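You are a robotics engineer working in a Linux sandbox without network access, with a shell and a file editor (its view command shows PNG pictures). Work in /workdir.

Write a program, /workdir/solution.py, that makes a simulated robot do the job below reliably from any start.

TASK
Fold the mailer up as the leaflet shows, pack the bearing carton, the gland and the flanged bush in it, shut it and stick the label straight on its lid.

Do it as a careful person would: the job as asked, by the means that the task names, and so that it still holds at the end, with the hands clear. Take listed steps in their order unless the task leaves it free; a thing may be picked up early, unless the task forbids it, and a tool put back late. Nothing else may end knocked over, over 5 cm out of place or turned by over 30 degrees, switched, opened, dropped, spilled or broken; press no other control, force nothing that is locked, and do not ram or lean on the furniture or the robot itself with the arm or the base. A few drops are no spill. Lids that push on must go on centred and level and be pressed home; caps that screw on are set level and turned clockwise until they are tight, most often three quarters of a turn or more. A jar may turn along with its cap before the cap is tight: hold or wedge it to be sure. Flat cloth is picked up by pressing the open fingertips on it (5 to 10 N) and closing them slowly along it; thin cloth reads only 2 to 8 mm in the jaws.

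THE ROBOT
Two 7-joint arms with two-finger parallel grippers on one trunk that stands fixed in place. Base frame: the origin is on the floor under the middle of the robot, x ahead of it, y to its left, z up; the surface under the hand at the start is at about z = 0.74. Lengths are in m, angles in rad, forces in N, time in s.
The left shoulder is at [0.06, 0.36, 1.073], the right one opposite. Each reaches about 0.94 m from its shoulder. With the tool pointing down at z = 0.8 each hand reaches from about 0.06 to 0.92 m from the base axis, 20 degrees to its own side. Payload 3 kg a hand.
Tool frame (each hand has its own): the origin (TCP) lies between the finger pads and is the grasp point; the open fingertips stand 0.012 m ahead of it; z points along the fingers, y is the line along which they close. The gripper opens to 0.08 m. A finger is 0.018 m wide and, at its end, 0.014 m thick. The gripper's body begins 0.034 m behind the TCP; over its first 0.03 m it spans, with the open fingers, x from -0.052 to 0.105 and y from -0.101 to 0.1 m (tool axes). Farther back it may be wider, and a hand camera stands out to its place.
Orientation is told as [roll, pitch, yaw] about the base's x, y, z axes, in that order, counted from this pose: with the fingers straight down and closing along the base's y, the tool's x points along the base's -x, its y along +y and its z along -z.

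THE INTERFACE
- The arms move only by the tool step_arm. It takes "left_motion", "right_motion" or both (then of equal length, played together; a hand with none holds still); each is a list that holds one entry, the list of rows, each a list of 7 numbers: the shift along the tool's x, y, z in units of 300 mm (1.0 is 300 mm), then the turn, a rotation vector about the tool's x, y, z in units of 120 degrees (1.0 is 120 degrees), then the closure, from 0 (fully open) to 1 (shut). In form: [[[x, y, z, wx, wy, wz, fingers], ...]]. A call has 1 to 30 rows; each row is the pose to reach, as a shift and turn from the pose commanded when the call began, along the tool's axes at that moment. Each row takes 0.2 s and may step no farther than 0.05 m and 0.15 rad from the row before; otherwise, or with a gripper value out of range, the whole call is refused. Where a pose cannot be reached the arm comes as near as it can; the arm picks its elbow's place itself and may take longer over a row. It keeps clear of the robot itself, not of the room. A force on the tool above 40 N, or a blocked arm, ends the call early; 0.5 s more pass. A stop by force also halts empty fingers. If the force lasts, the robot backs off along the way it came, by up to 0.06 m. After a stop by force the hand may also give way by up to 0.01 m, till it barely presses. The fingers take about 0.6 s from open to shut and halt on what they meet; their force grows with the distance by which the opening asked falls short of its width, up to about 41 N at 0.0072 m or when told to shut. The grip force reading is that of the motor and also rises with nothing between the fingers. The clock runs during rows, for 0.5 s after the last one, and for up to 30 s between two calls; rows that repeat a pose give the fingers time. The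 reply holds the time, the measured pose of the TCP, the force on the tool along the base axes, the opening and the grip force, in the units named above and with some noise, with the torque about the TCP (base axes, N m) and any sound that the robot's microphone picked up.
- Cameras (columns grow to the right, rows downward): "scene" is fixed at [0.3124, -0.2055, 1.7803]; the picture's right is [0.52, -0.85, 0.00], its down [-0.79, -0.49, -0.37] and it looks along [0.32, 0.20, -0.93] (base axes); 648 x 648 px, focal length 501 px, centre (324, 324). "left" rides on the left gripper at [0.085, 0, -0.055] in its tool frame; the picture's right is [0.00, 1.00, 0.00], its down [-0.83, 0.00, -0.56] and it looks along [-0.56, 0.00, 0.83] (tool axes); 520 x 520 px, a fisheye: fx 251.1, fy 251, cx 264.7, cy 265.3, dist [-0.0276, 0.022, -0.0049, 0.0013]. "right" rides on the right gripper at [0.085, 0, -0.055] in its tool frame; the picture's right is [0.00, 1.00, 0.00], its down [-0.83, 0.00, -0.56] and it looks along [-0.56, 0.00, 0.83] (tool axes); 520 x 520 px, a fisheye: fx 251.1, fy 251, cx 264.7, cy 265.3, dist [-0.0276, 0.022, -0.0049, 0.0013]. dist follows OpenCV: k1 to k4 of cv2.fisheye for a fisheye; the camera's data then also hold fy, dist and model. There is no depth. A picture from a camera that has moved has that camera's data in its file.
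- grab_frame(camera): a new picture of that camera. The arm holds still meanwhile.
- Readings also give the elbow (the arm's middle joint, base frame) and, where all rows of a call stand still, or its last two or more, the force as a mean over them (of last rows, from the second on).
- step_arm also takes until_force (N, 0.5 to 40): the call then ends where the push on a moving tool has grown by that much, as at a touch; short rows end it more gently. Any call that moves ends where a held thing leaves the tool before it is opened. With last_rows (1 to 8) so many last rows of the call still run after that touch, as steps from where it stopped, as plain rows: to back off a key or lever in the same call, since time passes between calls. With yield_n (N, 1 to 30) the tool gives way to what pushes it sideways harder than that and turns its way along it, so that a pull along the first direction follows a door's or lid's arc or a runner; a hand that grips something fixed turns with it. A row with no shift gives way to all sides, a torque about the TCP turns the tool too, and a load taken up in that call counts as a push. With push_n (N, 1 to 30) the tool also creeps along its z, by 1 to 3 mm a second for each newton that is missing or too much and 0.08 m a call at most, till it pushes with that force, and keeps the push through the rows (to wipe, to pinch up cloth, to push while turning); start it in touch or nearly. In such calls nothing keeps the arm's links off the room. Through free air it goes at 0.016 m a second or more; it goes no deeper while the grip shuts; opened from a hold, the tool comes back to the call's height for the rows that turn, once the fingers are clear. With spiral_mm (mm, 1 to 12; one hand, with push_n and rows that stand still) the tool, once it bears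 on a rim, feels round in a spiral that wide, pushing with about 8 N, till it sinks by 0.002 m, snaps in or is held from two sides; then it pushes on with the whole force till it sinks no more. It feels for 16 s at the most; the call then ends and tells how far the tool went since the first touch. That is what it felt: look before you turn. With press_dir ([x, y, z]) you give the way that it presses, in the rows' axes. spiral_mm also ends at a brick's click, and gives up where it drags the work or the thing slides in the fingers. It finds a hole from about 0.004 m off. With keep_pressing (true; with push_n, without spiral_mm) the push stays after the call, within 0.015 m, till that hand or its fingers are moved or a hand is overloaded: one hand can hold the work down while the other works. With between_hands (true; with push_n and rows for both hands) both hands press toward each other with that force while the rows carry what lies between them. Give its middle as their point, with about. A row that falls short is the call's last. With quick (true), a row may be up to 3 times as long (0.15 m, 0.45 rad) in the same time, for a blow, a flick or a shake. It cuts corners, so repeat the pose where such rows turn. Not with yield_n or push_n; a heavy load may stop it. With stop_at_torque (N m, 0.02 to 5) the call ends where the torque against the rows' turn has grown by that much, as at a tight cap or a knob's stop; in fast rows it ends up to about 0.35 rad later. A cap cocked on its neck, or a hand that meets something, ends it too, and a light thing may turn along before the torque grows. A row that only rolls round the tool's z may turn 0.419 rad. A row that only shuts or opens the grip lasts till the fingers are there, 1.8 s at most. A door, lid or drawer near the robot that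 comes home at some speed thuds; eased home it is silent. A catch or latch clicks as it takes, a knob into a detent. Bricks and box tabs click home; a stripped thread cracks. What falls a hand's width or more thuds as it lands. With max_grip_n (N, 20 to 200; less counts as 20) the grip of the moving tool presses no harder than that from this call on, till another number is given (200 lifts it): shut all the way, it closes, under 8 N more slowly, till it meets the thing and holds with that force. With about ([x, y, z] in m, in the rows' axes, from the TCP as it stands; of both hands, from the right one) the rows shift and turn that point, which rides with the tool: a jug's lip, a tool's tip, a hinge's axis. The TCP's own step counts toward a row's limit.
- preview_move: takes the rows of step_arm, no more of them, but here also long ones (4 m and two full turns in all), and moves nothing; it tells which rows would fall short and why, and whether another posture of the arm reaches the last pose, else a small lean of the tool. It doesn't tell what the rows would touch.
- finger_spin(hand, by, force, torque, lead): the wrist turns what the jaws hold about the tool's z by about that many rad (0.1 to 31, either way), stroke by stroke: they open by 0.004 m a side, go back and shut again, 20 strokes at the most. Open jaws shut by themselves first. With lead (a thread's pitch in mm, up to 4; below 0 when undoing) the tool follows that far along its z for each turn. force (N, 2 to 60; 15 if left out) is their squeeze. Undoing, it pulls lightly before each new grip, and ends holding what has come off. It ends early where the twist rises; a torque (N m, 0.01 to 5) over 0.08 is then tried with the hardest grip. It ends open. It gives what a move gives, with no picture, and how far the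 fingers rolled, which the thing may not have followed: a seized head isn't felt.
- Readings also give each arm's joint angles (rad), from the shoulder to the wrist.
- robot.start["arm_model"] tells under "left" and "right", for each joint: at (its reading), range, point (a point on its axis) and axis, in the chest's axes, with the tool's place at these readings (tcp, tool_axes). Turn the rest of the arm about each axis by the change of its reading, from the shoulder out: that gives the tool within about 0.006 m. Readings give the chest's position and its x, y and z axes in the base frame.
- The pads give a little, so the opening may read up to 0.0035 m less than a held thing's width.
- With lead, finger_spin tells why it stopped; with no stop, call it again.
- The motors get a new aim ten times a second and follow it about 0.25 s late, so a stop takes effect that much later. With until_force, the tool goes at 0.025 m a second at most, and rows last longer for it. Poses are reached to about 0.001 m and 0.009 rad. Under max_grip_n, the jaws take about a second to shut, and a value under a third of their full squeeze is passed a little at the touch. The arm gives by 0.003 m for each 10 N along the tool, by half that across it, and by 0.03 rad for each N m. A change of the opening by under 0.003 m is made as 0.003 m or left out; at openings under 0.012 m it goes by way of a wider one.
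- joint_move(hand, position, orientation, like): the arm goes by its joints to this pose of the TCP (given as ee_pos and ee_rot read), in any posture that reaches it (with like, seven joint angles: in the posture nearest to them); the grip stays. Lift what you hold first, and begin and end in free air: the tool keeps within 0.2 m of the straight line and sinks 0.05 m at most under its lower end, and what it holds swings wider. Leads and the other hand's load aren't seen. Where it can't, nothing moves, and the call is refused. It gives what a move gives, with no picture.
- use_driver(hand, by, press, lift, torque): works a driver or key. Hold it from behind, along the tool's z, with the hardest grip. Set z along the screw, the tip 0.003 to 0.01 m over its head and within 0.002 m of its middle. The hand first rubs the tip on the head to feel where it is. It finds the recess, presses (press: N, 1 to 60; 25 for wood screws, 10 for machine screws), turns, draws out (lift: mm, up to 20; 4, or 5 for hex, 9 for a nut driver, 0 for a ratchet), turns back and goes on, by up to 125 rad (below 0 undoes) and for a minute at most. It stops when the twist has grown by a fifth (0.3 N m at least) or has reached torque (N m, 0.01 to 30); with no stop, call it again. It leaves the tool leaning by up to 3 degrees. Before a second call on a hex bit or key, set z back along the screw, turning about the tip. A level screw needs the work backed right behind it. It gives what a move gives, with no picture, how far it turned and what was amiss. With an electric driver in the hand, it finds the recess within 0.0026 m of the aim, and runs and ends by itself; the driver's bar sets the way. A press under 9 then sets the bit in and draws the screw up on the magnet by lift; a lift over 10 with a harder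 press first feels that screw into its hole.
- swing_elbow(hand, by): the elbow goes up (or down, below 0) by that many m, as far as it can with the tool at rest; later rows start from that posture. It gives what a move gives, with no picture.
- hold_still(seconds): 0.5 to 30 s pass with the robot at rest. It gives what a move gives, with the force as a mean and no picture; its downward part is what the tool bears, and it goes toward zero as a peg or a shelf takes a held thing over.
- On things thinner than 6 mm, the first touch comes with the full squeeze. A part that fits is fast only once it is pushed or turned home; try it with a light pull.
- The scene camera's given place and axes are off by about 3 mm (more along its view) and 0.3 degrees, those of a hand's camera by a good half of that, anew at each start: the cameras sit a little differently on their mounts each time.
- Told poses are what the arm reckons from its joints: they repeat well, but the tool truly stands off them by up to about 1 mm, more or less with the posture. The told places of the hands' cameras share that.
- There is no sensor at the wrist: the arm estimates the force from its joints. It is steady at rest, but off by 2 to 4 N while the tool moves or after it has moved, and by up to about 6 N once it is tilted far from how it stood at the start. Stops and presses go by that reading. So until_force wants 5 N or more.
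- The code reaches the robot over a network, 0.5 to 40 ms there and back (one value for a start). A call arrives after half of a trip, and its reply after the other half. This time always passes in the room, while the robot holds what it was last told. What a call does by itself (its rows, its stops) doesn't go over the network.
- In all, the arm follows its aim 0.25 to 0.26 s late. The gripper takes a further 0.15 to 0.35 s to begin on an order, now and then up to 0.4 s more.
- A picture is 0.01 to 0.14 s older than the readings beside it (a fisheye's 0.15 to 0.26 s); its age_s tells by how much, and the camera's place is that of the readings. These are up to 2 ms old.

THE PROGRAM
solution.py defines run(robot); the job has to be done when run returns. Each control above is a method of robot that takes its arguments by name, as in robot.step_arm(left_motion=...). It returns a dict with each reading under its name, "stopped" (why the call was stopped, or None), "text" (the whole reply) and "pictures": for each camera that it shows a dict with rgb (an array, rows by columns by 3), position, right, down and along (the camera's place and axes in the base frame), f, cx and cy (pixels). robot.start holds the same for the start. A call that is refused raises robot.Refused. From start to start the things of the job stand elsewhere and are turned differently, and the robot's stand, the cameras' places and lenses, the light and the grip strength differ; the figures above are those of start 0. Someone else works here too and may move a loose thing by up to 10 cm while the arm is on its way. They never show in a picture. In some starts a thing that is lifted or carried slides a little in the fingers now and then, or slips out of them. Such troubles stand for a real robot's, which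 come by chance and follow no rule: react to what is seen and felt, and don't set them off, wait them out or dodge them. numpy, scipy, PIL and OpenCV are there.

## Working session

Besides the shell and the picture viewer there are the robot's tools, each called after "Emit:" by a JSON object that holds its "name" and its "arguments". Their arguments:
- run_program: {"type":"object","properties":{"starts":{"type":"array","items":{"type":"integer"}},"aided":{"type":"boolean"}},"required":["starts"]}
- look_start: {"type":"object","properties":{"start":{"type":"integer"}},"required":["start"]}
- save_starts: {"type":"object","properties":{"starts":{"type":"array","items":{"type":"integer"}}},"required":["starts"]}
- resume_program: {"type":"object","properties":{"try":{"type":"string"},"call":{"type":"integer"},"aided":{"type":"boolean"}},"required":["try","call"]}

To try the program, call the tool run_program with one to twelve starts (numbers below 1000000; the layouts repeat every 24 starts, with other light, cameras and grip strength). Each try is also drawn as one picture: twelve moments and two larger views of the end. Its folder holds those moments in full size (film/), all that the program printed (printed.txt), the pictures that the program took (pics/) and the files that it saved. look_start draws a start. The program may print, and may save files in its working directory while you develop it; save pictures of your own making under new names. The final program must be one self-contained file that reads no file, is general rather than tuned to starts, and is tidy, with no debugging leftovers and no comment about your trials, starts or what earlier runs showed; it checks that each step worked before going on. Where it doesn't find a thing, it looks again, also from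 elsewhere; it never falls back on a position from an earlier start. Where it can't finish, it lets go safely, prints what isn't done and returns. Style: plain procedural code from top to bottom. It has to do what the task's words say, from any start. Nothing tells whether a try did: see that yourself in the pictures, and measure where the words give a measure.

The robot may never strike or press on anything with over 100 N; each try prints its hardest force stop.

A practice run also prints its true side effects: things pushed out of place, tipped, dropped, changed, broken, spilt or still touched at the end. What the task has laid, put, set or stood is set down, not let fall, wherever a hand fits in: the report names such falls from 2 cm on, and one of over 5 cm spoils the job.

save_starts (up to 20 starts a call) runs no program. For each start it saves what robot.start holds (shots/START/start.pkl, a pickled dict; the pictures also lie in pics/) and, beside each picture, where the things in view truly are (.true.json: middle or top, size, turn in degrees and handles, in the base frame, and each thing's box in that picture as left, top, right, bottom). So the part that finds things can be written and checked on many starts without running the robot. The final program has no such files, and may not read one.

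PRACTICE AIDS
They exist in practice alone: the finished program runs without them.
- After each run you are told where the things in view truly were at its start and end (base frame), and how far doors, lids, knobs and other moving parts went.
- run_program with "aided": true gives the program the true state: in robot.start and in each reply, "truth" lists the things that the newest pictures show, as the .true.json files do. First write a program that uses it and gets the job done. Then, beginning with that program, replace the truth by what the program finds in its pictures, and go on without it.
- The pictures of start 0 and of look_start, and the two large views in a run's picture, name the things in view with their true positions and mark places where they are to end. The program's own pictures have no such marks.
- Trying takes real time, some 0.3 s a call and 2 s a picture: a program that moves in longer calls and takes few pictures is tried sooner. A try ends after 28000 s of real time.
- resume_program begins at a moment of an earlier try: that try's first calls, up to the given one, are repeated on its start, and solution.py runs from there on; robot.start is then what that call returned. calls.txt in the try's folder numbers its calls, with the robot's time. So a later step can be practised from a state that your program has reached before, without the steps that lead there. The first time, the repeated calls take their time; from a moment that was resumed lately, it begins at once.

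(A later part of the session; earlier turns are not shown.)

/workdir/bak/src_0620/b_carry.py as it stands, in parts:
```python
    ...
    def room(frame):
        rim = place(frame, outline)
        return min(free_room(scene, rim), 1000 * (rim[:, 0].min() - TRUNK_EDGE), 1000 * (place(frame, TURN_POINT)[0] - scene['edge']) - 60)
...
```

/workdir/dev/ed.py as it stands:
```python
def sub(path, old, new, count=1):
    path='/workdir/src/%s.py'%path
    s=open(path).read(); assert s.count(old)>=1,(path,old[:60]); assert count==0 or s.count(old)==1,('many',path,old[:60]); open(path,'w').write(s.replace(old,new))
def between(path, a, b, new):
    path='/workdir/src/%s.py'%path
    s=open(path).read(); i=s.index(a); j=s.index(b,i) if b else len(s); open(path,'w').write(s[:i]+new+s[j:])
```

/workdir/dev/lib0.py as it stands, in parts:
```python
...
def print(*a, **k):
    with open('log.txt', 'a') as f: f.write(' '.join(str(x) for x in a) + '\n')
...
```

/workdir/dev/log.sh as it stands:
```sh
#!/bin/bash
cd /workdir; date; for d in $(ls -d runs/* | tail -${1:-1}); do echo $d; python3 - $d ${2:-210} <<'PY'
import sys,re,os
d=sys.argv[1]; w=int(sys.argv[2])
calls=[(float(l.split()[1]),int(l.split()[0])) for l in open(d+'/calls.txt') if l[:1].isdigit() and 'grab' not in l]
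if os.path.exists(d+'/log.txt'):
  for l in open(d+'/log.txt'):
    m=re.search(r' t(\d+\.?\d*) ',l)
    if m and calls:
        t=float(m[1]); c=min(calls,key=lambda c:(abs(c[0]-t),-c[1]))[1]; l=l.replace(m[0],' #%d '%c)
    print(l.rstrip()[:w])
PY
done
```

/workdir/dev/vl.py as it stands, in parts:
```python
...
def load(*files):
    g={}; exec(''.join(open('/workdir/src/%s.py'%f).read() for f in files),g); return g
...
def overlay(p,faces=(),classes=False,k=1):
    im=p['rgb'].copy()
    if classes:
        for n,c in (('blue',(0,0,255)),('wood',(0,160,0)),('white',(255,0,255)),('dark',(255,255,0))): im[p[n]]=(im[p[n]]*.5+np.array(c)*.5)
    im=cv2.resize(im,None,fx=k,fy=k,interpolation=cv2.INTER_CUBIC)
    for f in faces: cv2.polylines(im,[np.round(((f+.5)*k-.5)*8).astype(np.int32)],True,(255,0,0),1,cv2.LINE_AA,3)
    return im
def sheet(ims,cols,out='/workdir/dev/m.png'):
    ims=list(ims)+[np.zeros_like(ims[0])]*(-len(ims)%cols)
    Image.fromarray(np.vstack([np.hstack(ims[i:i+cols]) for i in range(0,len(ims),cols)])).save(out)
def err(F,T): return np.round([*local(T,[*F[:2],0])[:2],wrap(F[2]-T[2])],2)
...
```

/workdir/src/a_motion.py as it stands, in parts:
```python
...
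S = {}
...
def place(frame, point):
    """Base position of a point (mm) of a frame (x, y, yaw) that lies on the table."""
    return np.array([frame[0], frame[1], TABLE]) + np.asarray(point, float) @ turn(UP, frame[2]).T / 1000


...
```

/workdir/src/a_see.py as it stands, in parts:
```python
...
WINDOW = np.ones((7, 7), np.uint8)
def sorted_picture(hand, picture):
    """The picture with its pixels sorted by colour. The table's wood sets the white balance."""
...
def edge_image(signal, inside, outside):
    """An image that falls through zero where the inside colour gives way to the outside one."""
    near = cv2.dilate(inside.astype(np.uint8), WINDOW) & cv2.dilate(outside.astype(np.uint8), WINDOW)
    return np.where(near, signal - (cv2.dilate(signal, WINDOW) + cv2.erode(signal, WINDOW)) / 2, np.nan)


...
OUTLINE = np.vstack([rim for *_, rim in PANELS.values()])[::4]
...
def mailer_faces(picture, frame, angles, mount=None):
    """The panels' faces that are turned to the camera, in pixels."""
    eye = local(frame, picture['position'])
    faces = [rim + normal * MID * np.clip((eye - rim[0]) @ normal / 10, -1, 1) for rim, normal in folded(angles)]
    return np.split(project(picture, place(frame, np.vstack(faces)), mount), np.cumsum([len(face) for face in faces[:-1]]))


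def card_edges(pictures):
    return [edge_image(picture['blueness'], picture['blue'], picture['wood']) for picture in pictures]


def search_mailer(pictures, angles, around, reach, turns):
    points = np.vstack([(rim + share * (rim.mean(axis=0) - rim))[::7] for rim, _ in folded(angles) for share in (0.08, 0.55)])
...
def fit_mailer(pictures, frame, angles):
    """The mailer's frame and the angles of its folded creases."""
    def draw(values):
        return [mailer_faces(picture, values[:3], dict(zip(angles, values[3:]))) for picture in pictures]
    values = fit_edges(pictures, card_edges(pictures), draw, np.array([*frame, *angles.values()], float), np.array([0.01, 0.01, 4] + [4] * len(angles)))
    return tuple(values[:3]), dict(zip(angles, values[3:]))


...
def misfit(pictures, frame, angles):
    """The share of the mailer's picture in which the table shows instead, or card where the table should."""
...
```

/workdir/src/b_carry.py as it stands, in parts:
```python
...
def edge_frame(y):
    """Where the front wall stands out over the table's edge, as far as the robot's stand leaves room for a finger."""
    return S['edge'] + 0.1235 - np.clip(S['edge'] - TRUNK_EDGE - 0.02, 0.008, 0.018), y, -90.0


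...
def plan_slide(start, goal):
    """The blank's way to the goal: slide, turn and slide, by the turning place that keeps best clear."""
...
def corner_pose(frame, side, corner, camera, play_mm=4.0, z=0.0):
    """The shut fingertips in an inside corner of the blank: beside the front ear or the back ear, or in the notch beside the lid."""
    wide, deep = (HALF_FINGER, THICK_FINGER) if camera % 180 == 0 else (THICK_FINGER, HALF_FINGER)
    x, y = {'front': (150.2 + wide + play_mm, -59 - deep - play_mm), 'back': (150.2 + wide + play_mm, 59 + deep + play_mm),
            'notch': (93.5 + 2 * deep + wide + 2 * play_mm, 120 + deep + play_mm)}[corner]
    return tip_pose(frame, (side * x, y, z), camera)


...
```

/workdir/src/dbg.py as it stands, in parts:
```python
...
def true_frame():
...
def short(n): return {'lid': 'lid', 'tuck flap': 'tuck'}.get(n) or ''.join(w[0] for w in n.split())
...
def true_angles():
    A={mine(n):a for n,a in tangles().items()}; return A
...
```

```bash
cd /workdir && dev/log.sh 2 170 | grep -v "^v.. \(bearing\|gland\|flanged\)\|^gripped\|^parked\|^rest\|^over\|^under\|^level\|^swept\|^ear up"
```

```text
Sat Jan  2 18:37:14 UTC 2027
runs/093_start25
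v01 lrlr #7 fit 0 err(0.4 0.5 -0.0) moved 0.7
v02 label 1.00 [   0.436   -0.414 -119.183] err(-1.4 0.6 -0.2)
== STAGE done, 5 left #7 M(-0.4 -0.5 0.0)
edge 0.302 work [  0.48   0.09 -90.  ] from [ 0.58  -0.235 -8.028]
hold {'left': (-1, 'back', 180), 'right': (1, 'front', 0)} 31 31
v12 lr #52 fit 14 err(-0.0 -0.1 -0.1) moved 0.8
slid #59 L(-160.2 73.6 13.0) F(0 0 1) g0.0 R(160.3 -74.5 12.1) F(-0 -0 1) g0.0 M(-0.0 2.6 1.0)
v13 lr #62 fit 0 err(-0.7 -0.3 -0.1) moved 5.3
beside #67 L(-45.3 19.8 17.2) F(1 -3 15) g0.0 R(75.8 -88.1 7.8) F(0 -0 3) g80.1 M(0.8 0.3 0.1)
pinched #71 L(-44.7 22.5 17.1) F(0 -0 17) g0.0 R(75.2 -92.4 51.0) F(-1 3 2) g3.1 M(1.9 5.3 2.4)
upright #73 L(-45.3 20.0 101.7) F(1 -1 -0) g0.0 R(74.8 -58.2 65.6) F(1 -2 14) g3.4 M(5.6 10.7 0.3)
drawn #74 L(-46.2 -53.1 101.8) F(1 -1 0) g0.0 R(74.7 -59.8 66.3) F(2 -6 16) g2.8 M(6.0 -2.0 -0.0)
v14 l #76 fit 5/118 err(-0.2 0.7 0.2) moved 7.2
== STAGE done, 4 left #76 M(0.2 -0.7 -0.2)
taken #82 L(-75.1 -59.0 54.0) F(0 -2 0) g2.8 R(69.2 -58.7 66.3) F(-1 -5 13) g2.5 M(-0.0 -0.6 0.2)
v15 r #86 fit 5 err(0.1 0.1 0.0) moved 1.3
tipped #92 L(-84.3 -60.0 64.8) F(3 -1 1) g2.8 R(190.2 83.5 45.5) F(1 -0 -1) g0.0 M(-3.1 -0.8 -0.3) tilt8
v16 r #98 fit 2/38/13/49 err(-0.6 0.9 0.0) moved 1.9 rfe=92/87
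taken #104 L(-75.1 -60.2 54.0) F(1 -1 3) g2.8 R(75.9 -59.7 35.4) F(1 -1 1) g2.8 M(0.2 -0.2 0.2)
v17 l #108 fit 6 err(-0.9 0.9 -0.1) moved 1.1 rfe=92/87
tipped #114 L(-191.1 83.6 46.3) F(2 -1 1) g0.0 R(81.3 -60.7 38.3) F(0 -0 1) g2.8 M(2.7 -1.5 0.4) tilt8
v18 l #120 fit 2/39/13/50 err(-0.3 0.7 0.1) moved 1.3 rfe=92/87 lfe=92/86
ear held #125 L(-95.5 99.9 48.8) F(2 -3 1) g2.8 R(75.4 -66.1 35.0) F(-0 2 2) g2.8 M(-0.1 0.7 0.0)
back up fw 78.6 bw 85.5 #127 L(-96.7 9.2 43.7) F(-0 2 -1) g2.8 R(76.3 -67.4 34.9) F(5 -4 4) g2.8 M(-0.7 -3.1 1.3)
clamped fw 92.3 bw 86.5 #128 L(-97.0 9.5 43.4) F(-4 3 -2) g2.8 R(75.8 -57.7 35.6) F(5 -9 13) g2.8 M(-1.2 -1.8 1.5)
off fw 92.0 bw 86.6 #130 L(-95.5 7.6 113.6) F(2 -2 -1) g30.0 R(74.5 -56.1 35.6) F(1 -3 10) g2.8 M(-1.7 1.4 0.6)
v19 l #132 fit 5/6/48/45/29 err(-0.6 0.9 0.1) moved 4.1 rfe=92/87
tipped #135 L(-215.9 -5.7 59.7) F(2 -2 0) g80.1 R(80.8 -58.9 38.0) F(0 -3 9) g2.8 M(3.2 -0.4 -0.0) tilt7
raised #138 L(-58.3 -5.2 120.8) F(1 -1 1) g80.1 R(76.8 -58.2 35.5) F(0 0 9) g2.8 M(1.2 0.2 -0.2)
v20 l #141 fit 6/7/52 err(-0.4 0.1 0.2) moved 2.4 rfe=92/87
loose fw 83.8 bw 88.6 #143 L(-180.4 -11.6 231.7) F(1 -2 1) g80.1 R(75.4 -60.0 34.7) F(2 -2 13) g8.4 M(0.4 1.7 -0.5)
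up #145 L(-126.9 -5.1 116.0) F(0 -2 -1) g40.0 R(75.7 -59.6 34.7) F(0 -1 11) g7.8 M(0.7 2.6 -0.5)
a170 [90.4 67.5 9.4 tabX 27.3 z 83.5] fw 83.6 bw 88.9 #146 L(-97.9 -5.0 80.6) F(-4 -1 3) g39.8 R(75.8 -59.6 34.7) F(1 -1 12) g7.8 M(0.9 2.7 -0.5)
closed [90.4 69.5 110.5 tabX 92.0 z 2.8] fw 82.8 bw 88.3 #147 L(-96.0 -4.5 37.6) F(4 1 4) g10.4 R(75.8 -59.4 34.9) F(0 -0 12) g7.8 M(-0.9 3.4 -0.6)
pushed [90.4 75.1 105.1 tabX 92.1 z 2.2] fw 82.9 bw 88.3 #148 L(-95.9 -4.2 36.9) F(4 1 4) g10.6 R(75.9 -59.4 34.9) F(0 -0 12) g7.8 M(-0.9 3.4 -0.6)
palm [89.6 80.2 99.1 tabX 90.9 z 1.7] fw 86.1 bw 88.9 #149 L(-94.9 -5.0 37.7) F(1 -2 1) g23.5 R(75.6 -59.7 34.4) F(1 -1 10) g7.8 M(-0.9 3.4 -0.5)  heard: click, click
off #150 L(-96.0 -5.3 117.9) F(2 -1 -1) g23.5 R(75.6 -59.7 34.4) F(1 -1 10) g7.8 M(-0.9 3.4 -0.6)
v21 l #152 fit 2 err(0.4 10.4 0.5) moved 4.9 fw=95/86 rfe=92/86 bw=92/89 low=96/? VISION OFF
taken #158 L(-75.4 -62.1 45.7) F(3 -5 2) g3.1 R(76.1 -71.8 34.5) F(-0 3 9) g8.7 M(2.0 -5.4 -3.0)
v22 r #162 fit 2 err(-1.4 8.5 -2.5) moved 1.7 low=96/90 lwt=90/80 liw=90/99 VISION OFF
tipped #165 L(-75.2 -71.9 49.3) F(1 -1 1) g2.8 R(215.3 -5.5 59.8) F(2 0 2) g80.1 M(-1.6 -7.9 2.3) tilt7
raised #168 L(-69.9 -72.0 46.0) F(-0 -2 -0) g2.8 R(57.0 -5.8 119.9) F(2 -0 2) g80.1 M(1.6 -7.8 2.7)
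v23 r #171 fit 3/3/35 err(-2.2 8.8 -2.9) moved 14.7 low=96/90 lwt=90/80 liw=90/99 VISION OFF
up #174 L(-68.9 -72.8 46.1) F(0 -2 1) g2.8 R(126.3 -5.1 116.2) F(3 0 0) g39.8 M(1.7 -7.8 3.6)
a170 [90.4 70.0 9.0 tabX 26.7 z 80.9] fw 87.6 bw 89.4 #175 L(-69.5 -73.1 46.0) F(0 -4 2) g2.8 R(97.4 -5.1 80.2) F(5 1 4) g39.5 M(1.0 -7.8 3.6)
closed [90.4 73.1 107.0 tabX 92.0 z 2.4] fw 87.4 bw 89.4 #176 L(-69.3 -72.8 46.0) F(-1 0 -3) g2.8 R(96.7 -5.2 39.0) F(5 -3 7) g10.9 M(1.8 -8.3 2.8)
pushed [90.4 80.3 100.0 tabX 92.0 z 1.6] fw 87.5 bw 89.4 #177 L(-69.3 -72.9 46.0) F(-1 -2 -0) g2.8 R(96.5 -5.0 37.7) F(3 -1 5) g11.2 M(1.8 -8.3 2.8)  heard: click, click
palm [89.6 86.6 92.7 tabX 90.8 z 1.0] fw 88.4 bw 90.0 #178 L(-68.9 -73.1 45.8) F(2 -1 0) g2.8 R(95.7 -5.7 37.4) F(2 -1 1) g24.1 M(2.5 -9.2 3.0) tilt1
off #179 L(-68.9 -73.0 46.0) F(2 -1 1) g2.8 R(95.7 -5.4 117.4) F(3 -1 -0) g24.1 M(2.2 -9.2 3.0) tilt1
v24 r #181 fit 2 err(-0.4 11.9 -0.8) moved 17.5 bw=95/89 low=96/90 lwt=90/80 liw=90/99 row=96/? VISION OFF
== STAGE done, 3 left #184 M(0.5 -11.4 0.9)
v26 r #192 fit 165 err(18.8 -24.0 18.2) moved 99.8 bw=89/90 low=95/90 lwt=90/80 liw=90/99 VISION OFF
v27 r #192 fit 2 err(0.3 0.4 -0.6) moved 99.8 bw=90/90 low=88/90 lwt=90/80 liw=90/99 row=92/?
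down #197 L(-47.1 -21.9 27.1) F(2 -0 0) g35.8 R(252.1 78.6 231.9) F(1 0 0) g80.1 M(-0.4 -0.6 0.4)
open #198 L(-47.1 -21.9 27.2) F(3 -1 1) g42.6 R(252.1 78.6 231.9) F(1 1 0) g80.1 M(-0.4 -0.6 0.4)
parts [('b', -299, -94, 8, 0), ('g', -50, -23, 11, 0), ('f', -240, -264, 9, 0)]
v29 r #207 fit 2 err(0.6 0.7 -0.4) moved 2.1 liw=90/99
down #212 L(46.7 -21.7 26.8) F(3 0 1) g26.9 R(251.4 78.4 232.3) F(1 -1 1) g80.1 M(-0.5 -0.5 0.3)
open #213 L(46.6 -21.7 26.7) F(3 0 2) g33.9 R(251.4 78.4 232.2) F(1 -1 1) g80.1 M(-0.5 -0.5 0.3)
parts [('b', -299, -94, 8, 0), ('g', -50, -23, 11, 0), ('f', 51, -21, 12, 0)]
v31 r #223 fit 5 err(0.6 0.9 -0.4) moved 1.9 lwt=91/80 liw=90/99
down #228 L(-0.1 -1.9 35.7) F(2 -0 1) g50.1 R(251.4 78.4 232.2) F(3 -1 1) g80.1 M(-0.6 -0.9 0.4)
open #229 L(-0.1 -1.9 35.7) F(2 -0 3) g57.1 R(251.4 78.4 232.2) F(3 -1 2) g80.1 M(-0.6 -0.9 0.4)
parts [('b', 0, -3, 11, 0), ('g', -50, -23, 11, 0), ('f', 51, -21, 12, 0)]
== STAGE done, 2 left #233 M(-0.6 -0.9 0.3)
v33 r #235 fit 10 err(0.4 0.8 -0.2) moved 1.8 lwt=91/80 liw=90/99
taken #241 L(-76.8 -60.5 51.7) F(1 -3 2) g2.8 R(251.6 78.3 232.2) F(2 0 0) g80.1 M(-0.3 -0.5 -0.1)
behind #243 L(-76.7 -60.7 51.7) F(3 -0 3) g2.8 R(141.9 108.4 131.8) F(-0 2 -0) g40.0 M(-0.1 -1.0 -0.1)
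90 #244 L(-76.8 -60.9 51.5) F(1 -1 2) g2.8 R(103.6 48.4 132.2) F(4 2 -0) g40.0 M(-1.1 -0.8 0.6) tilt1
in #245 L(-76.1 -60.8 51.5) F(2 -1 3) g2.8 R(76.3 48.0 133.1) F(3 1 0) g40.3 M(-1.0 0.6 0.9)
squeezed #246 L(-76.3 -60.8 51.4) F(-1 0 1) g2.8 R(76.8 57.2 133.2) F(3 0 0) g5.3 M(-0.2 -0.7 0.1)
behind #250 L(-142.5 108.2 132.4) F(1 -1 1) g39.8 R(76.3 57.8 133.1) F(0 1 0) g5.0 M(-3.5 3.0 -2.5)
90 #251 L(-103.7 48.3 132.9) F(-1 -2 0) g39.8 R(77.3 58.4 133.1) F(1 1 -0) g5.3 M(-0.8 1.8 -0.9)
in #252 L(-76.9 48.0 133.3) F(-1 -1 2) g40.0 R(76.9 58.0 133.0) F(1 2 -0) g5.0 M(-2.5 3.2 -1.8)
squeezed #253 L(-77.1 57.5 133.2) F(-2 -0 1) g5.6 R(76.7 57.6 133.0) F(1 0 1) g5.3 M(-1.1 0.5 -0.1)
opened #254 L(-76.8 57.4 133.2) F(-0 -1 2) g5.3 R(76.2 48.1 133.0) F(-0 1 0) g40.0 M(1.2 1.8 1.8)
behind #256 L(-76.8 57.2 133.2) F(2 -2 1) g5.0 R(-0.5 130.7 207.1) F(0 1 2) g75.6 M(1.7 1.9 2.2)
70 #257 L(-76.5 56.1 133.2) F(1 -8 2) g5.6 R(0.2 60.2 188.5) F(1 6 5) g75.3 M(0.2 1.9 0.4)
110 #258 L(-76.7 57.1 133.0) F(1 -3 1) g5.3 R(-0.4 57.1 161.1) F(-0 2 5) g75.9 M(0.2 2.1 0.6)
straddled #259 L(-77.1 57.0 133.1) F(-1 -3 2) g5.0 R(-0.8 48.2 163.4) F(-0 3 3) g53.8 M(0.9 2.5 1.8)
opened #260 L(-76.9 48.8 133.2) F(3 -1 0) g40.3 R(-0.7 47.1 163.4) F(1 1 3) g53.5 M(1.3 1.8 2.1)
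lid 32 #262 L(-144.8 48.6 132.9) F(1 -2 1) g40.3 R(0.2 -1.2 141.2) F(2 2 2) g53.5 M(0.7 1.4 1.9)
lid 50 #263 L(-144.8 48.6 132.9) F(0 -2 1) g40.3 R(0.2 -21.8 119.0) F(0 0 6) g53.5 M(0.7 1.5 1.9)
lid 64 #264 L(-144.8 48.6 133.0) F(1 -0 0) g40.3 R(-0.5 -31.7 98.1) F(-1 -0 4) g53.5 M(-0.0 4.2 0.7)
open #265 L(-144.8 48.6 133.0) F(1 -1 0) g40.3 R(-0.1 -43.0 101.2) F(1 3 3) g76.2 M(0.0 -1.2 0.4)
lid 90 #266 L(-144.8 48.6 132.9) F(1 -1 0) g40.3 R(-0.3 -50.5 81.3) F(3 -0 4) g79.8 M(-0.6 -2.4 0.5)
pressed #267 L(-144.8 48.6 132.9) F(2 -1 0) g40.3 R(-0.3 -50.0 77.8) F(4 0 4) g79.8 M(-0.6 -2.3 0.4)
off #268 L(-144.8 48.7 132.9) F(1 -1 1) g40.3 R(-0.2 -50.0 159.5) F(1 1 -0) g80.1 M(-0.7 -2.2 0.4)
v34 lr #270 fit 2/3/72 err(0.3 0.6 0.2) moved 3.4 fw=93/? lwt=91/80 liw=90/99 lw=95/103 rw=95/103
parts [('b', 1, -5, 11, 0), ('g', -50, -29, 11, 0), ('f', 52, -25, 12, 0)]
== STAGE done, 1 left #270 M(-0.3 -0.6 -0.2)
v35 label 1.00 [   0.436   -0.415 -119.103] err(-0.9 0.7 -0.1)
share 0.036160715
label taken #289 g0.3 ([519.9, 149.9, 146.0], -3.5, 70, [0.848, 0.923]) 90.6
v37 l #291 fit 3 err(0.6 1.5 0.7) moved 0.9 lwt=91/80 liw=90/99 lw=95/103
STOP out of reach ['ar as the arm can: row 3 (row 3: the arm would meet the other arm; short by 0.011 m and 0.0 rad)'] [[0.257, 0.213, -0.248, 2.07, 0.065, 0.869, -0.475]
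TROUBLE a move was stopped: out of reach
trouble #294 L(-260.8 -9.0 231.9) F(3 -1 2) g80.1 R(55.1 24.3 184.5) F(0 -0 1) g0.3 M(-0.6 -1.6 -0.6)
runs/093_start28
v01 lrlr #7 fit 0 err(0.3 0.3 0.1) moved 0.6
v02 label 1.00 [  0.534  -0.365 -95.109] err(-0.1 -0.1 -0.1)
== STAGE done, 5 left #7 M(-0.3 -0.3 -0.1)
edge 0.252 work [  0.465   0.09  -90.   ] from [ 4.5100e-01 -8.4000e-02 -9.1233e+01]
hold {'left': (-1, 'back', 270), 'right': (1, 'front', 270)} 17 17
v12 lr #52 fit 1 err(-0.0 0.1 -0.0) moved 0.6
STOP stopped in row 8 (right hand): the force on the tool passed its limit at 43 N (the reading [] [[-0.014, 0.503, 0.319, 2.438, -0.6, 0.271, 0.829], [0.567, 0.333, -0.0
slid #59 L(-160.2 72.3 12.2) F(-3 1 -0) g0.0 R(165.2 -68.3 12.3) F(2 -1 -2) g0.0 M(2.1 2.0 -0.5)
v13 lr #62 fit 1 err(0.2 0.4 0.0) moved 4.1
beside #69 L(-45.4 20.5 17.0) F(1 -6 19) g0.0 R(76.1 -87.0 8.0) F(0 -1 0) g79.9 M(-0.2 -0.4 -0.0)
pinched #73 L(-44.5 22.4 16.9) F(2 -1 18) g0.0 R(75.5 -91.9 50.5) F(-1 2 0) g3.0 M(1.2 3.6 2.1)
upright #75 L(-45.8 20.5 100.6) F(0 -1 0) g0.0 R(74.8 -59.4 64.1) F(0 -2 5) g3.2 M(3.6 5.5 0.4)
STOP out of reach ['ar as the arm can: row 1 (row 1: the arm would meet the other arm; short by 0.018 m and 0.0 rad)'] [[-0.314, 0.098, 0.972, 2.768, 0.939, 0.216, -1.845
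TROUBLE a move was stopped: out of reach
trouble #76 L(-45.8 20.4 100.6) F(0 -1 0) g0.0 R(74.7 -59.3 64.1) F(1 -2 6) g3.2 M(3.6 5.5 0.5)
```

```bash
cd /workdir && cat >> dev/vl.py <<'E'
def getv(path):
    raw,last,keep,extra=pickle.load(open(glob.glob('/workdir/runs/'+path+'*.pkl')[0],'rb')); S.update(keep); S['last']=last
    return [sorted_picture(p['hand'],p) for p in raw],extra
E
cat > dev/w1.py <<'E'
exec(open('/workdir/dev/vl.py').read())
ims=[]
for n in ('v19','v21','v24','v26','v34','v37'):
    P,opts=getv('093_start25/'+n); T=true_frame(); A={**opts[0],**{k:v for k,v in true_angles().items() if abs(v)>1}}
    F,a=fit_mailer(P,T,opts[0]); print(n,err(F,T),{short(k):round(v) for k,v in a.items() if abs(v-opts[0][k])>1.5})
    ims.append(overlay(P[0],mailer_faces(P[0],T,A)))
sheet(ims,3)
E
python3 dev/w1.py
```

```text
v19 [-0.65  0.94  0.05] {}
v21 [ 0.4  10.44  0.54] {'bw': 92, 'low': 96}
v24 [-0.43 11.79 -0.86] {'rbe': 88, 'bw': 94, 'row': 96}
v26 [ 0.35  0.33 -0.53] {'bw': 90, 'low': 88, 'row': 91}
v34 [0.12 0.52 0.18] {'fw': 93, 'low': 89, 'row': 90, 'lid': 92}
v37 [0.7  1.1  0.15] {}
```

View /workdir/dev/m.png

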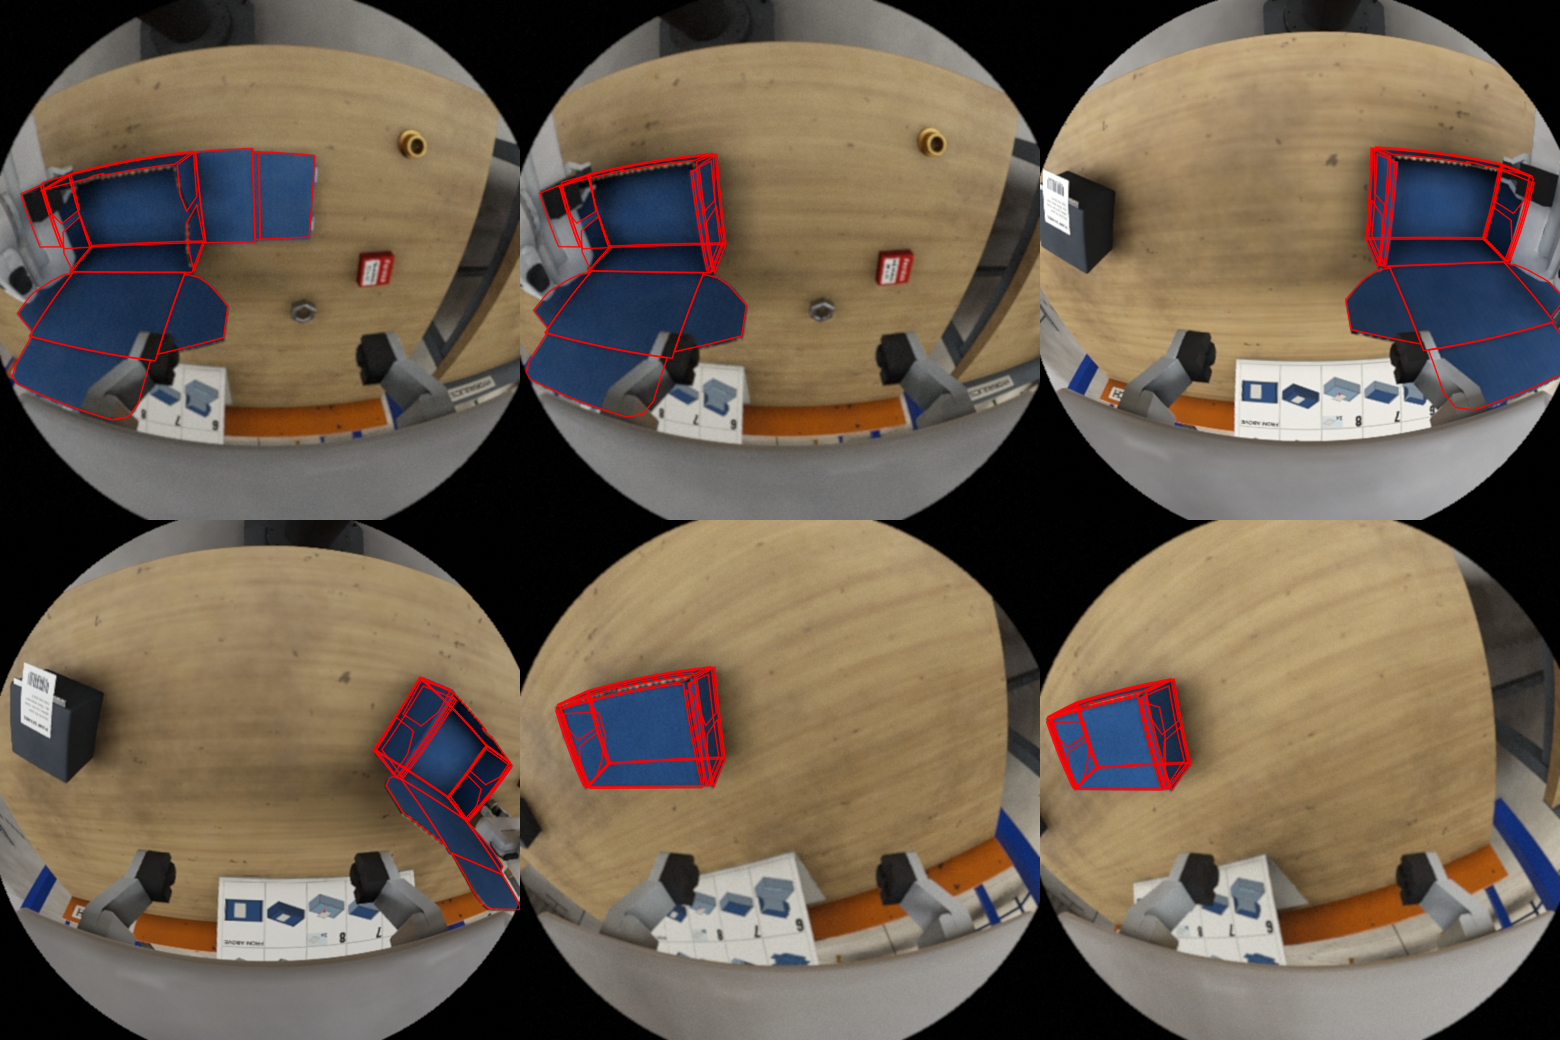

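```bash
cd /workdir && cat > dev/w1.py <<'E'
exec(open('/workdir/dev/vl.py').read())
ims=[]
for n,(x,y) in (('v21',(20,130)),('v24',(310,130))):
    P,opts=getv('093_start25/'+n); T=true_frame(); p=P[0]
    cut=lambda im:im[y*4:(y+90)*4,x*4:(x+200)*4]
    q=dict(p,rgb=np.clip(p['rgb']*2.0,0,255).astype(np.uint8))
    F,a=fit_mailer(P,T,opts[0])
    ims+=[cut(overlay(q,[],k=4)),cut(overlay(p,mailer_faces(p,F,a),True,k=4))]
    c=x+100
    print([(r,tuple(p['rgb'][r,c].tolist()),round(float(p['tint'][r,c]),2)) for r in range(148,178,2)])
sheet(ims,2)
E
python3 dev/w1.py
```

```text
[(148, (98, 81, 58), -0.28), (150, (97, 81, 57), -0.29), (152, (94, 76, 51), -0.3), (154, (88, 74, 49), -0.3), (156, (87, 71, 49), -0.3), (158, (82, 67, 46), -0.3), (160, (72, 59, 40), -0.29), (162, (68, 57, 47), -0.21), (164, (45, 43, 45), -0.04), (166, (33, 33, 41), 0.02), (168, (80, 70, 60), -0.16), (170, (88, 74, 60), -0.2), (172, (35, 35, 35), -0.04), (174, (10, 21, 35), 0.33), (176, (16, 27, 45), 0.36)]
[(148, (102, 86, 62), -0.27), (150, (97, 81, 60), -0.27), (152, (91, 76, 56), -0.27), (154, (85, 72, 57), -0.22), (156, (49, 48, 51), -0.04), (158, (27, 36, 51), 0.17), (160, (66, 62, 61), -0.08), (162, (99, 84, 68), -0.2), (164, (30, 30, 34), -0.02), (166, (20, 30, 48), 0.29), (168, (21, 34, 55), 0.34), (170, (24, 38, 62), 0.35), (172, (26, 42, 68), 0.35), (174, (28, 47, 75), 0.36), (176, (29, 49, 79), 0.36)]
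```

View /workdir/dev/m.png

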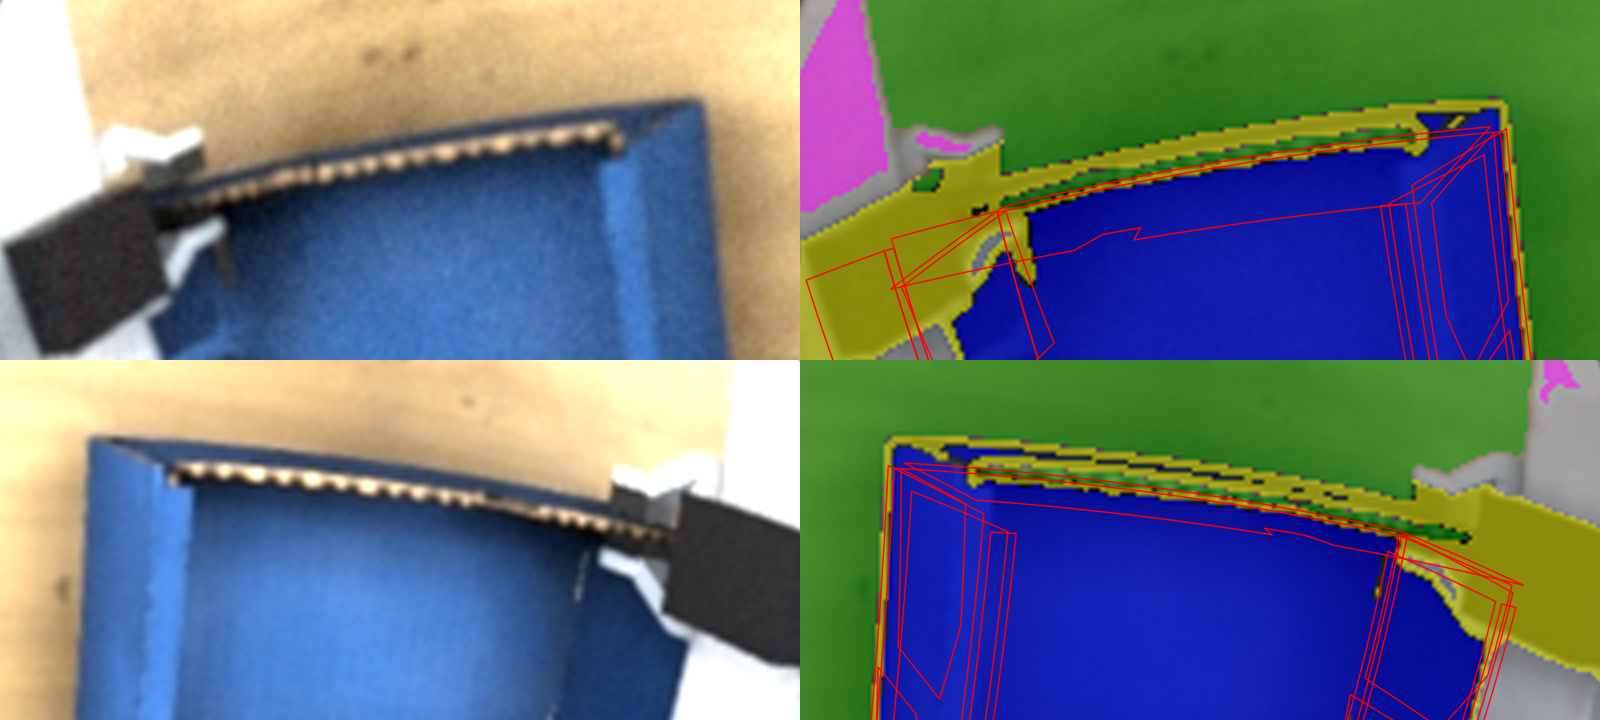

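```bash
cd /workdir && python3 - <<'E'
import sys; sys.path.insert(0,'dev')
from ed import *
sub('a_see','''def card_edges(pictures):
    return [edge_image(picture['blueness'], picture['blue'], picture['wood']) for picture in pictures]
''','''def card_edges(pictures):
    """Only broad wood counts as table, since the card's cut edges have the same colour."""
    return [edge_image(picture['blueness'], cv2.dilate(np.uint8(picture['blue']), WINDOW, iterations=2),
                       cv2.morphologyEx(np.uint8(picture['wood']), cv2.MORPH_OPEN, WINDOW)) for picture in pictures]
''')
sub('a_see',"[0.01, 0.01, 4] + [4] * len(angles)","[0.01, 0.01, 4] + [3] * len(angles)")
E
cat > dev/w2.py <<'E'
exec(open('/workdir/dev/vl.py').read())
import os
rng=np.random.default_rng(0)
for f in sorted(glob.glob('/workdir/runs/%s/v*_mailer.pkl'%sys.argv[1]))[1:]:
    P,opts=getv(f[14:-4]); T=true_frame()
    if T is None: continue
    A=true_angles(); nom={k:(90 if abs(v-90)<12 and 'ear' not in k else v) for k,v in opts[0].items()}
    E=[]
    for i in range(6):
        F0=np.array(T)+rng.normal(size=3)*(0.003,0.003,1.2)*(i>0)
        F,a=fit_mailer(P,F0,nom); E.append(err(F,T))
    E=np.array(E); print(os.path.basename(f)[:3],E[0],'worst',np.abs(E).max(0),'%.3f'%misfit(P,F,a),{short(k):(round(v),A.get(k)) for k,v in a.items() if abs(v-nom[k])>2.5})
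E
python3 dev/w2.py 093_start25
```

```text
v12 [-0.02 -0.11 -0.11] worst [0.03 0.12 0.12] 0.014 {}
v13 [-0.68 -0.25 -0.08] worst [0.69 0.26 0.08] 0.000 {}
v14 [-0.28  0.69  0.18] worst [0.29 0.7  0.18] 0.005 {}
v15 [0.17 0.11 0.01] worst [0.17 0.11 0.01] 0.005 {}
v16 [-0.67  0.99  0.  ] worst [0.71 1.   0.01] 0.002 {}
v17 [-1.14  0.7  -0.1 ] worst [1.14 0.7  0.11] 0.006 {}
v18 [-0.39  0.62  0.09] worst [0.52 0.64 0.1 ] 0.002 {}
v19 [-0.91  0.91  0.  ] worst [1.03 0.99 0.03] 0.005 {'bw': (87, 86.4)}
v20 [-0.55  0.22  0.22] worst [0.59 0.26 0.25] 0.006 {'bw': (87, 86.6)}
v21 [-0.2   0.22  0.05] worst [0.32 0.28 0.07] 0.012 {}
v22 [ 0.54  0.5  -0.03] worst [0.56 0.52 0.03] 0.008 {}
v23 [0.31 0.42 0.02] worst [0.33 0.42 0.05] 0.008 {}
v24 [-0.32  1.3  -0.02] worst [0.34 1.3  0.05] 0.010 {}
v26 [ 0.32  0.61 -0.57] worst [0.35 0.62 0.58] 0.002 {}
v27 [ 0.32  0.61 -0.57] worst [0.34 0.63 0.58] 0.002 {}
v29 [ 0.48  0.64 -0.43] worst [0.53 0.68 0.44] 0.002 {}
v31 [ 0.44  0.88 -0.46] worst [0.5  0.9  0.46] 0.005 {}
v33 [ 0.3   0.74 -0.26] worst [0.33 0.75 0.26] 0.010 {}
v34 [0.23 0.15 0.05] worst [0.34 0.16 0.07] 0.002 {}
v37 [ 0.58  0.54 -0.29] worst [0.58 0.56 0.3 ] 0.003 {}
```

View /workdir/runs/093_start28/trouble.png

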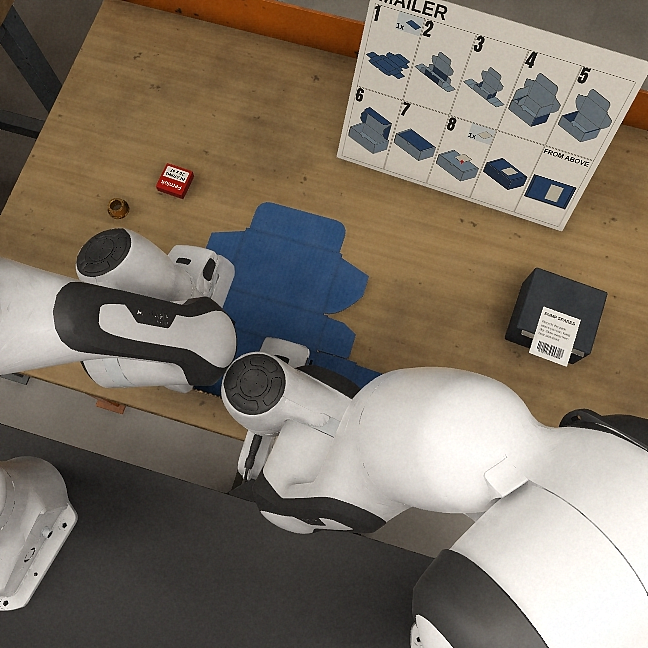

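```bash
cd /workdir && sed -n '50,64p' runs/093_start28/calls.txt; grep STOP runs/093_start28/log.txt | cut -c1-400; python3 - <<'E'
exec(open('/workdir/dev/vl.py').read())
P,o=getv('093_start28/v12'); S['room']=np.load('/workdir/runs/093_start28/room.npy').astype(np.float32)
g=edge_frame(S['work'][1]); way=plan_slide(S['frame'],(g[0]-0.002,*g[1:]))
for f in way: print(np.round(f,3), round(place(f,OUTLINE)[:,0].min()-S['edge'],4), np.round(corner_pose(f,1,'front',270,1,0.4)[0],3))
E
```

```text
50 67.8 s step_arm
51 68.9 s step_arm
52 69.9 s hold_still
53 69.9 s grab_frame
54 69.9 s grab_frame
55 71.5 s step_arm
56 72.8 s step_arm
57 74.1 s step_arm
58 76.2 s step_arm
59 78.7 s step_arm
60 79.6 s step_arm
61 81.4 s step_arm
62 82.4 s hold_still
63 82.4 s grab_frame
64 82.5 s grab_frame
STOP stopped in row 8 (right hand): the force on the tool passed its limit at 43 N (the reading [] [[-0.014, 0.503, 0.319, 2.438, -0.6, 0.271, 0.829], [0.567, 0.333, -0.017, 2.817, -0.29, -0.009, 0.857]]
STOP out of reach ['ar as the arm can: row 1 (row 1: the arm would meet the other arm; short by 0.018 m and 0.0 rad)'] [[-0.314, 0.098, 0.972, 2.768, 0.939, 0.216, -1.845], [0.419, 0.325, 0.496, 2.553, -0.569, 0.335, -0.129]]
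[ 4.5100e-01 -8.4000e-02 -9.1233e+01] 0.074 [ 0.379 -0.248  0.752]
[ 4.4600e-01 -7.1000e-02 -9.1233e+01] 0.0684 [ 0.374 -0.234  0.752]
[ 4.4000e-01 -5.7000e-02 -9.1233e+01] 0.0628 [ 0.368 -0.221  0.752]
[ 4.3500e-01 -4.3000e-02 -9.1233e+01] 0.0572 [ 0.362 -0.207  0.752]
[ 4.2900e-01 -3.0000e-02 -9.1233e+01] 0.0516 [ 0.357 -0.194  0.752]
[ 4.2300e-01 -1.6000e-02 -9.1233e+01] 0.046 [ 0.351 -0.18   0.752]
[ 4.1800e-01 -3.0000e-03 -9.1233e+01] 0.0404 [ 0.346 -0.167  0.752]
[ 4.1200e-01  1.1000e-02 -9.1233e+01] 0.0348 [ 0.34  -0.153  0.752]
[ 4.0700e-01  2.4000e-02 -9.1233e+01] 0.0292 [ 0.334 -0.14   0.752]
[ 4.0100e-01  3.8000e-02 -9.1233e+01] 0.0236 [ 0.329 -0.126  0.752]
[ 3.9600e-01  5.1000e-02 -9.1233e+01] 0.018 [ 0.323 -0.112  0.752]
[ 3.96e-01  5.00e-02 -9.00e+01] 0.02 [ 0.327 -0.115  0.752]
[ 3.91e-01  6.30e-02 -9.00e+01] 0.015 [ 0.322 -0.102  0.752]
[ 3.86e-01  7.70e-02 -9.00e+01] 0.01 [ 0.317 -0.089  0.752]
[  0.381   0.09  -90.   ] 0.005 [ 0.312 -0.075  0.752]
[  0.368   0.09  -90.   ] -0.0075 [ 0.299 -0.075  0.752]
[  0.356   0.09  -90.   ] -0.02 [ 0.287 -0.075  0.752]
```

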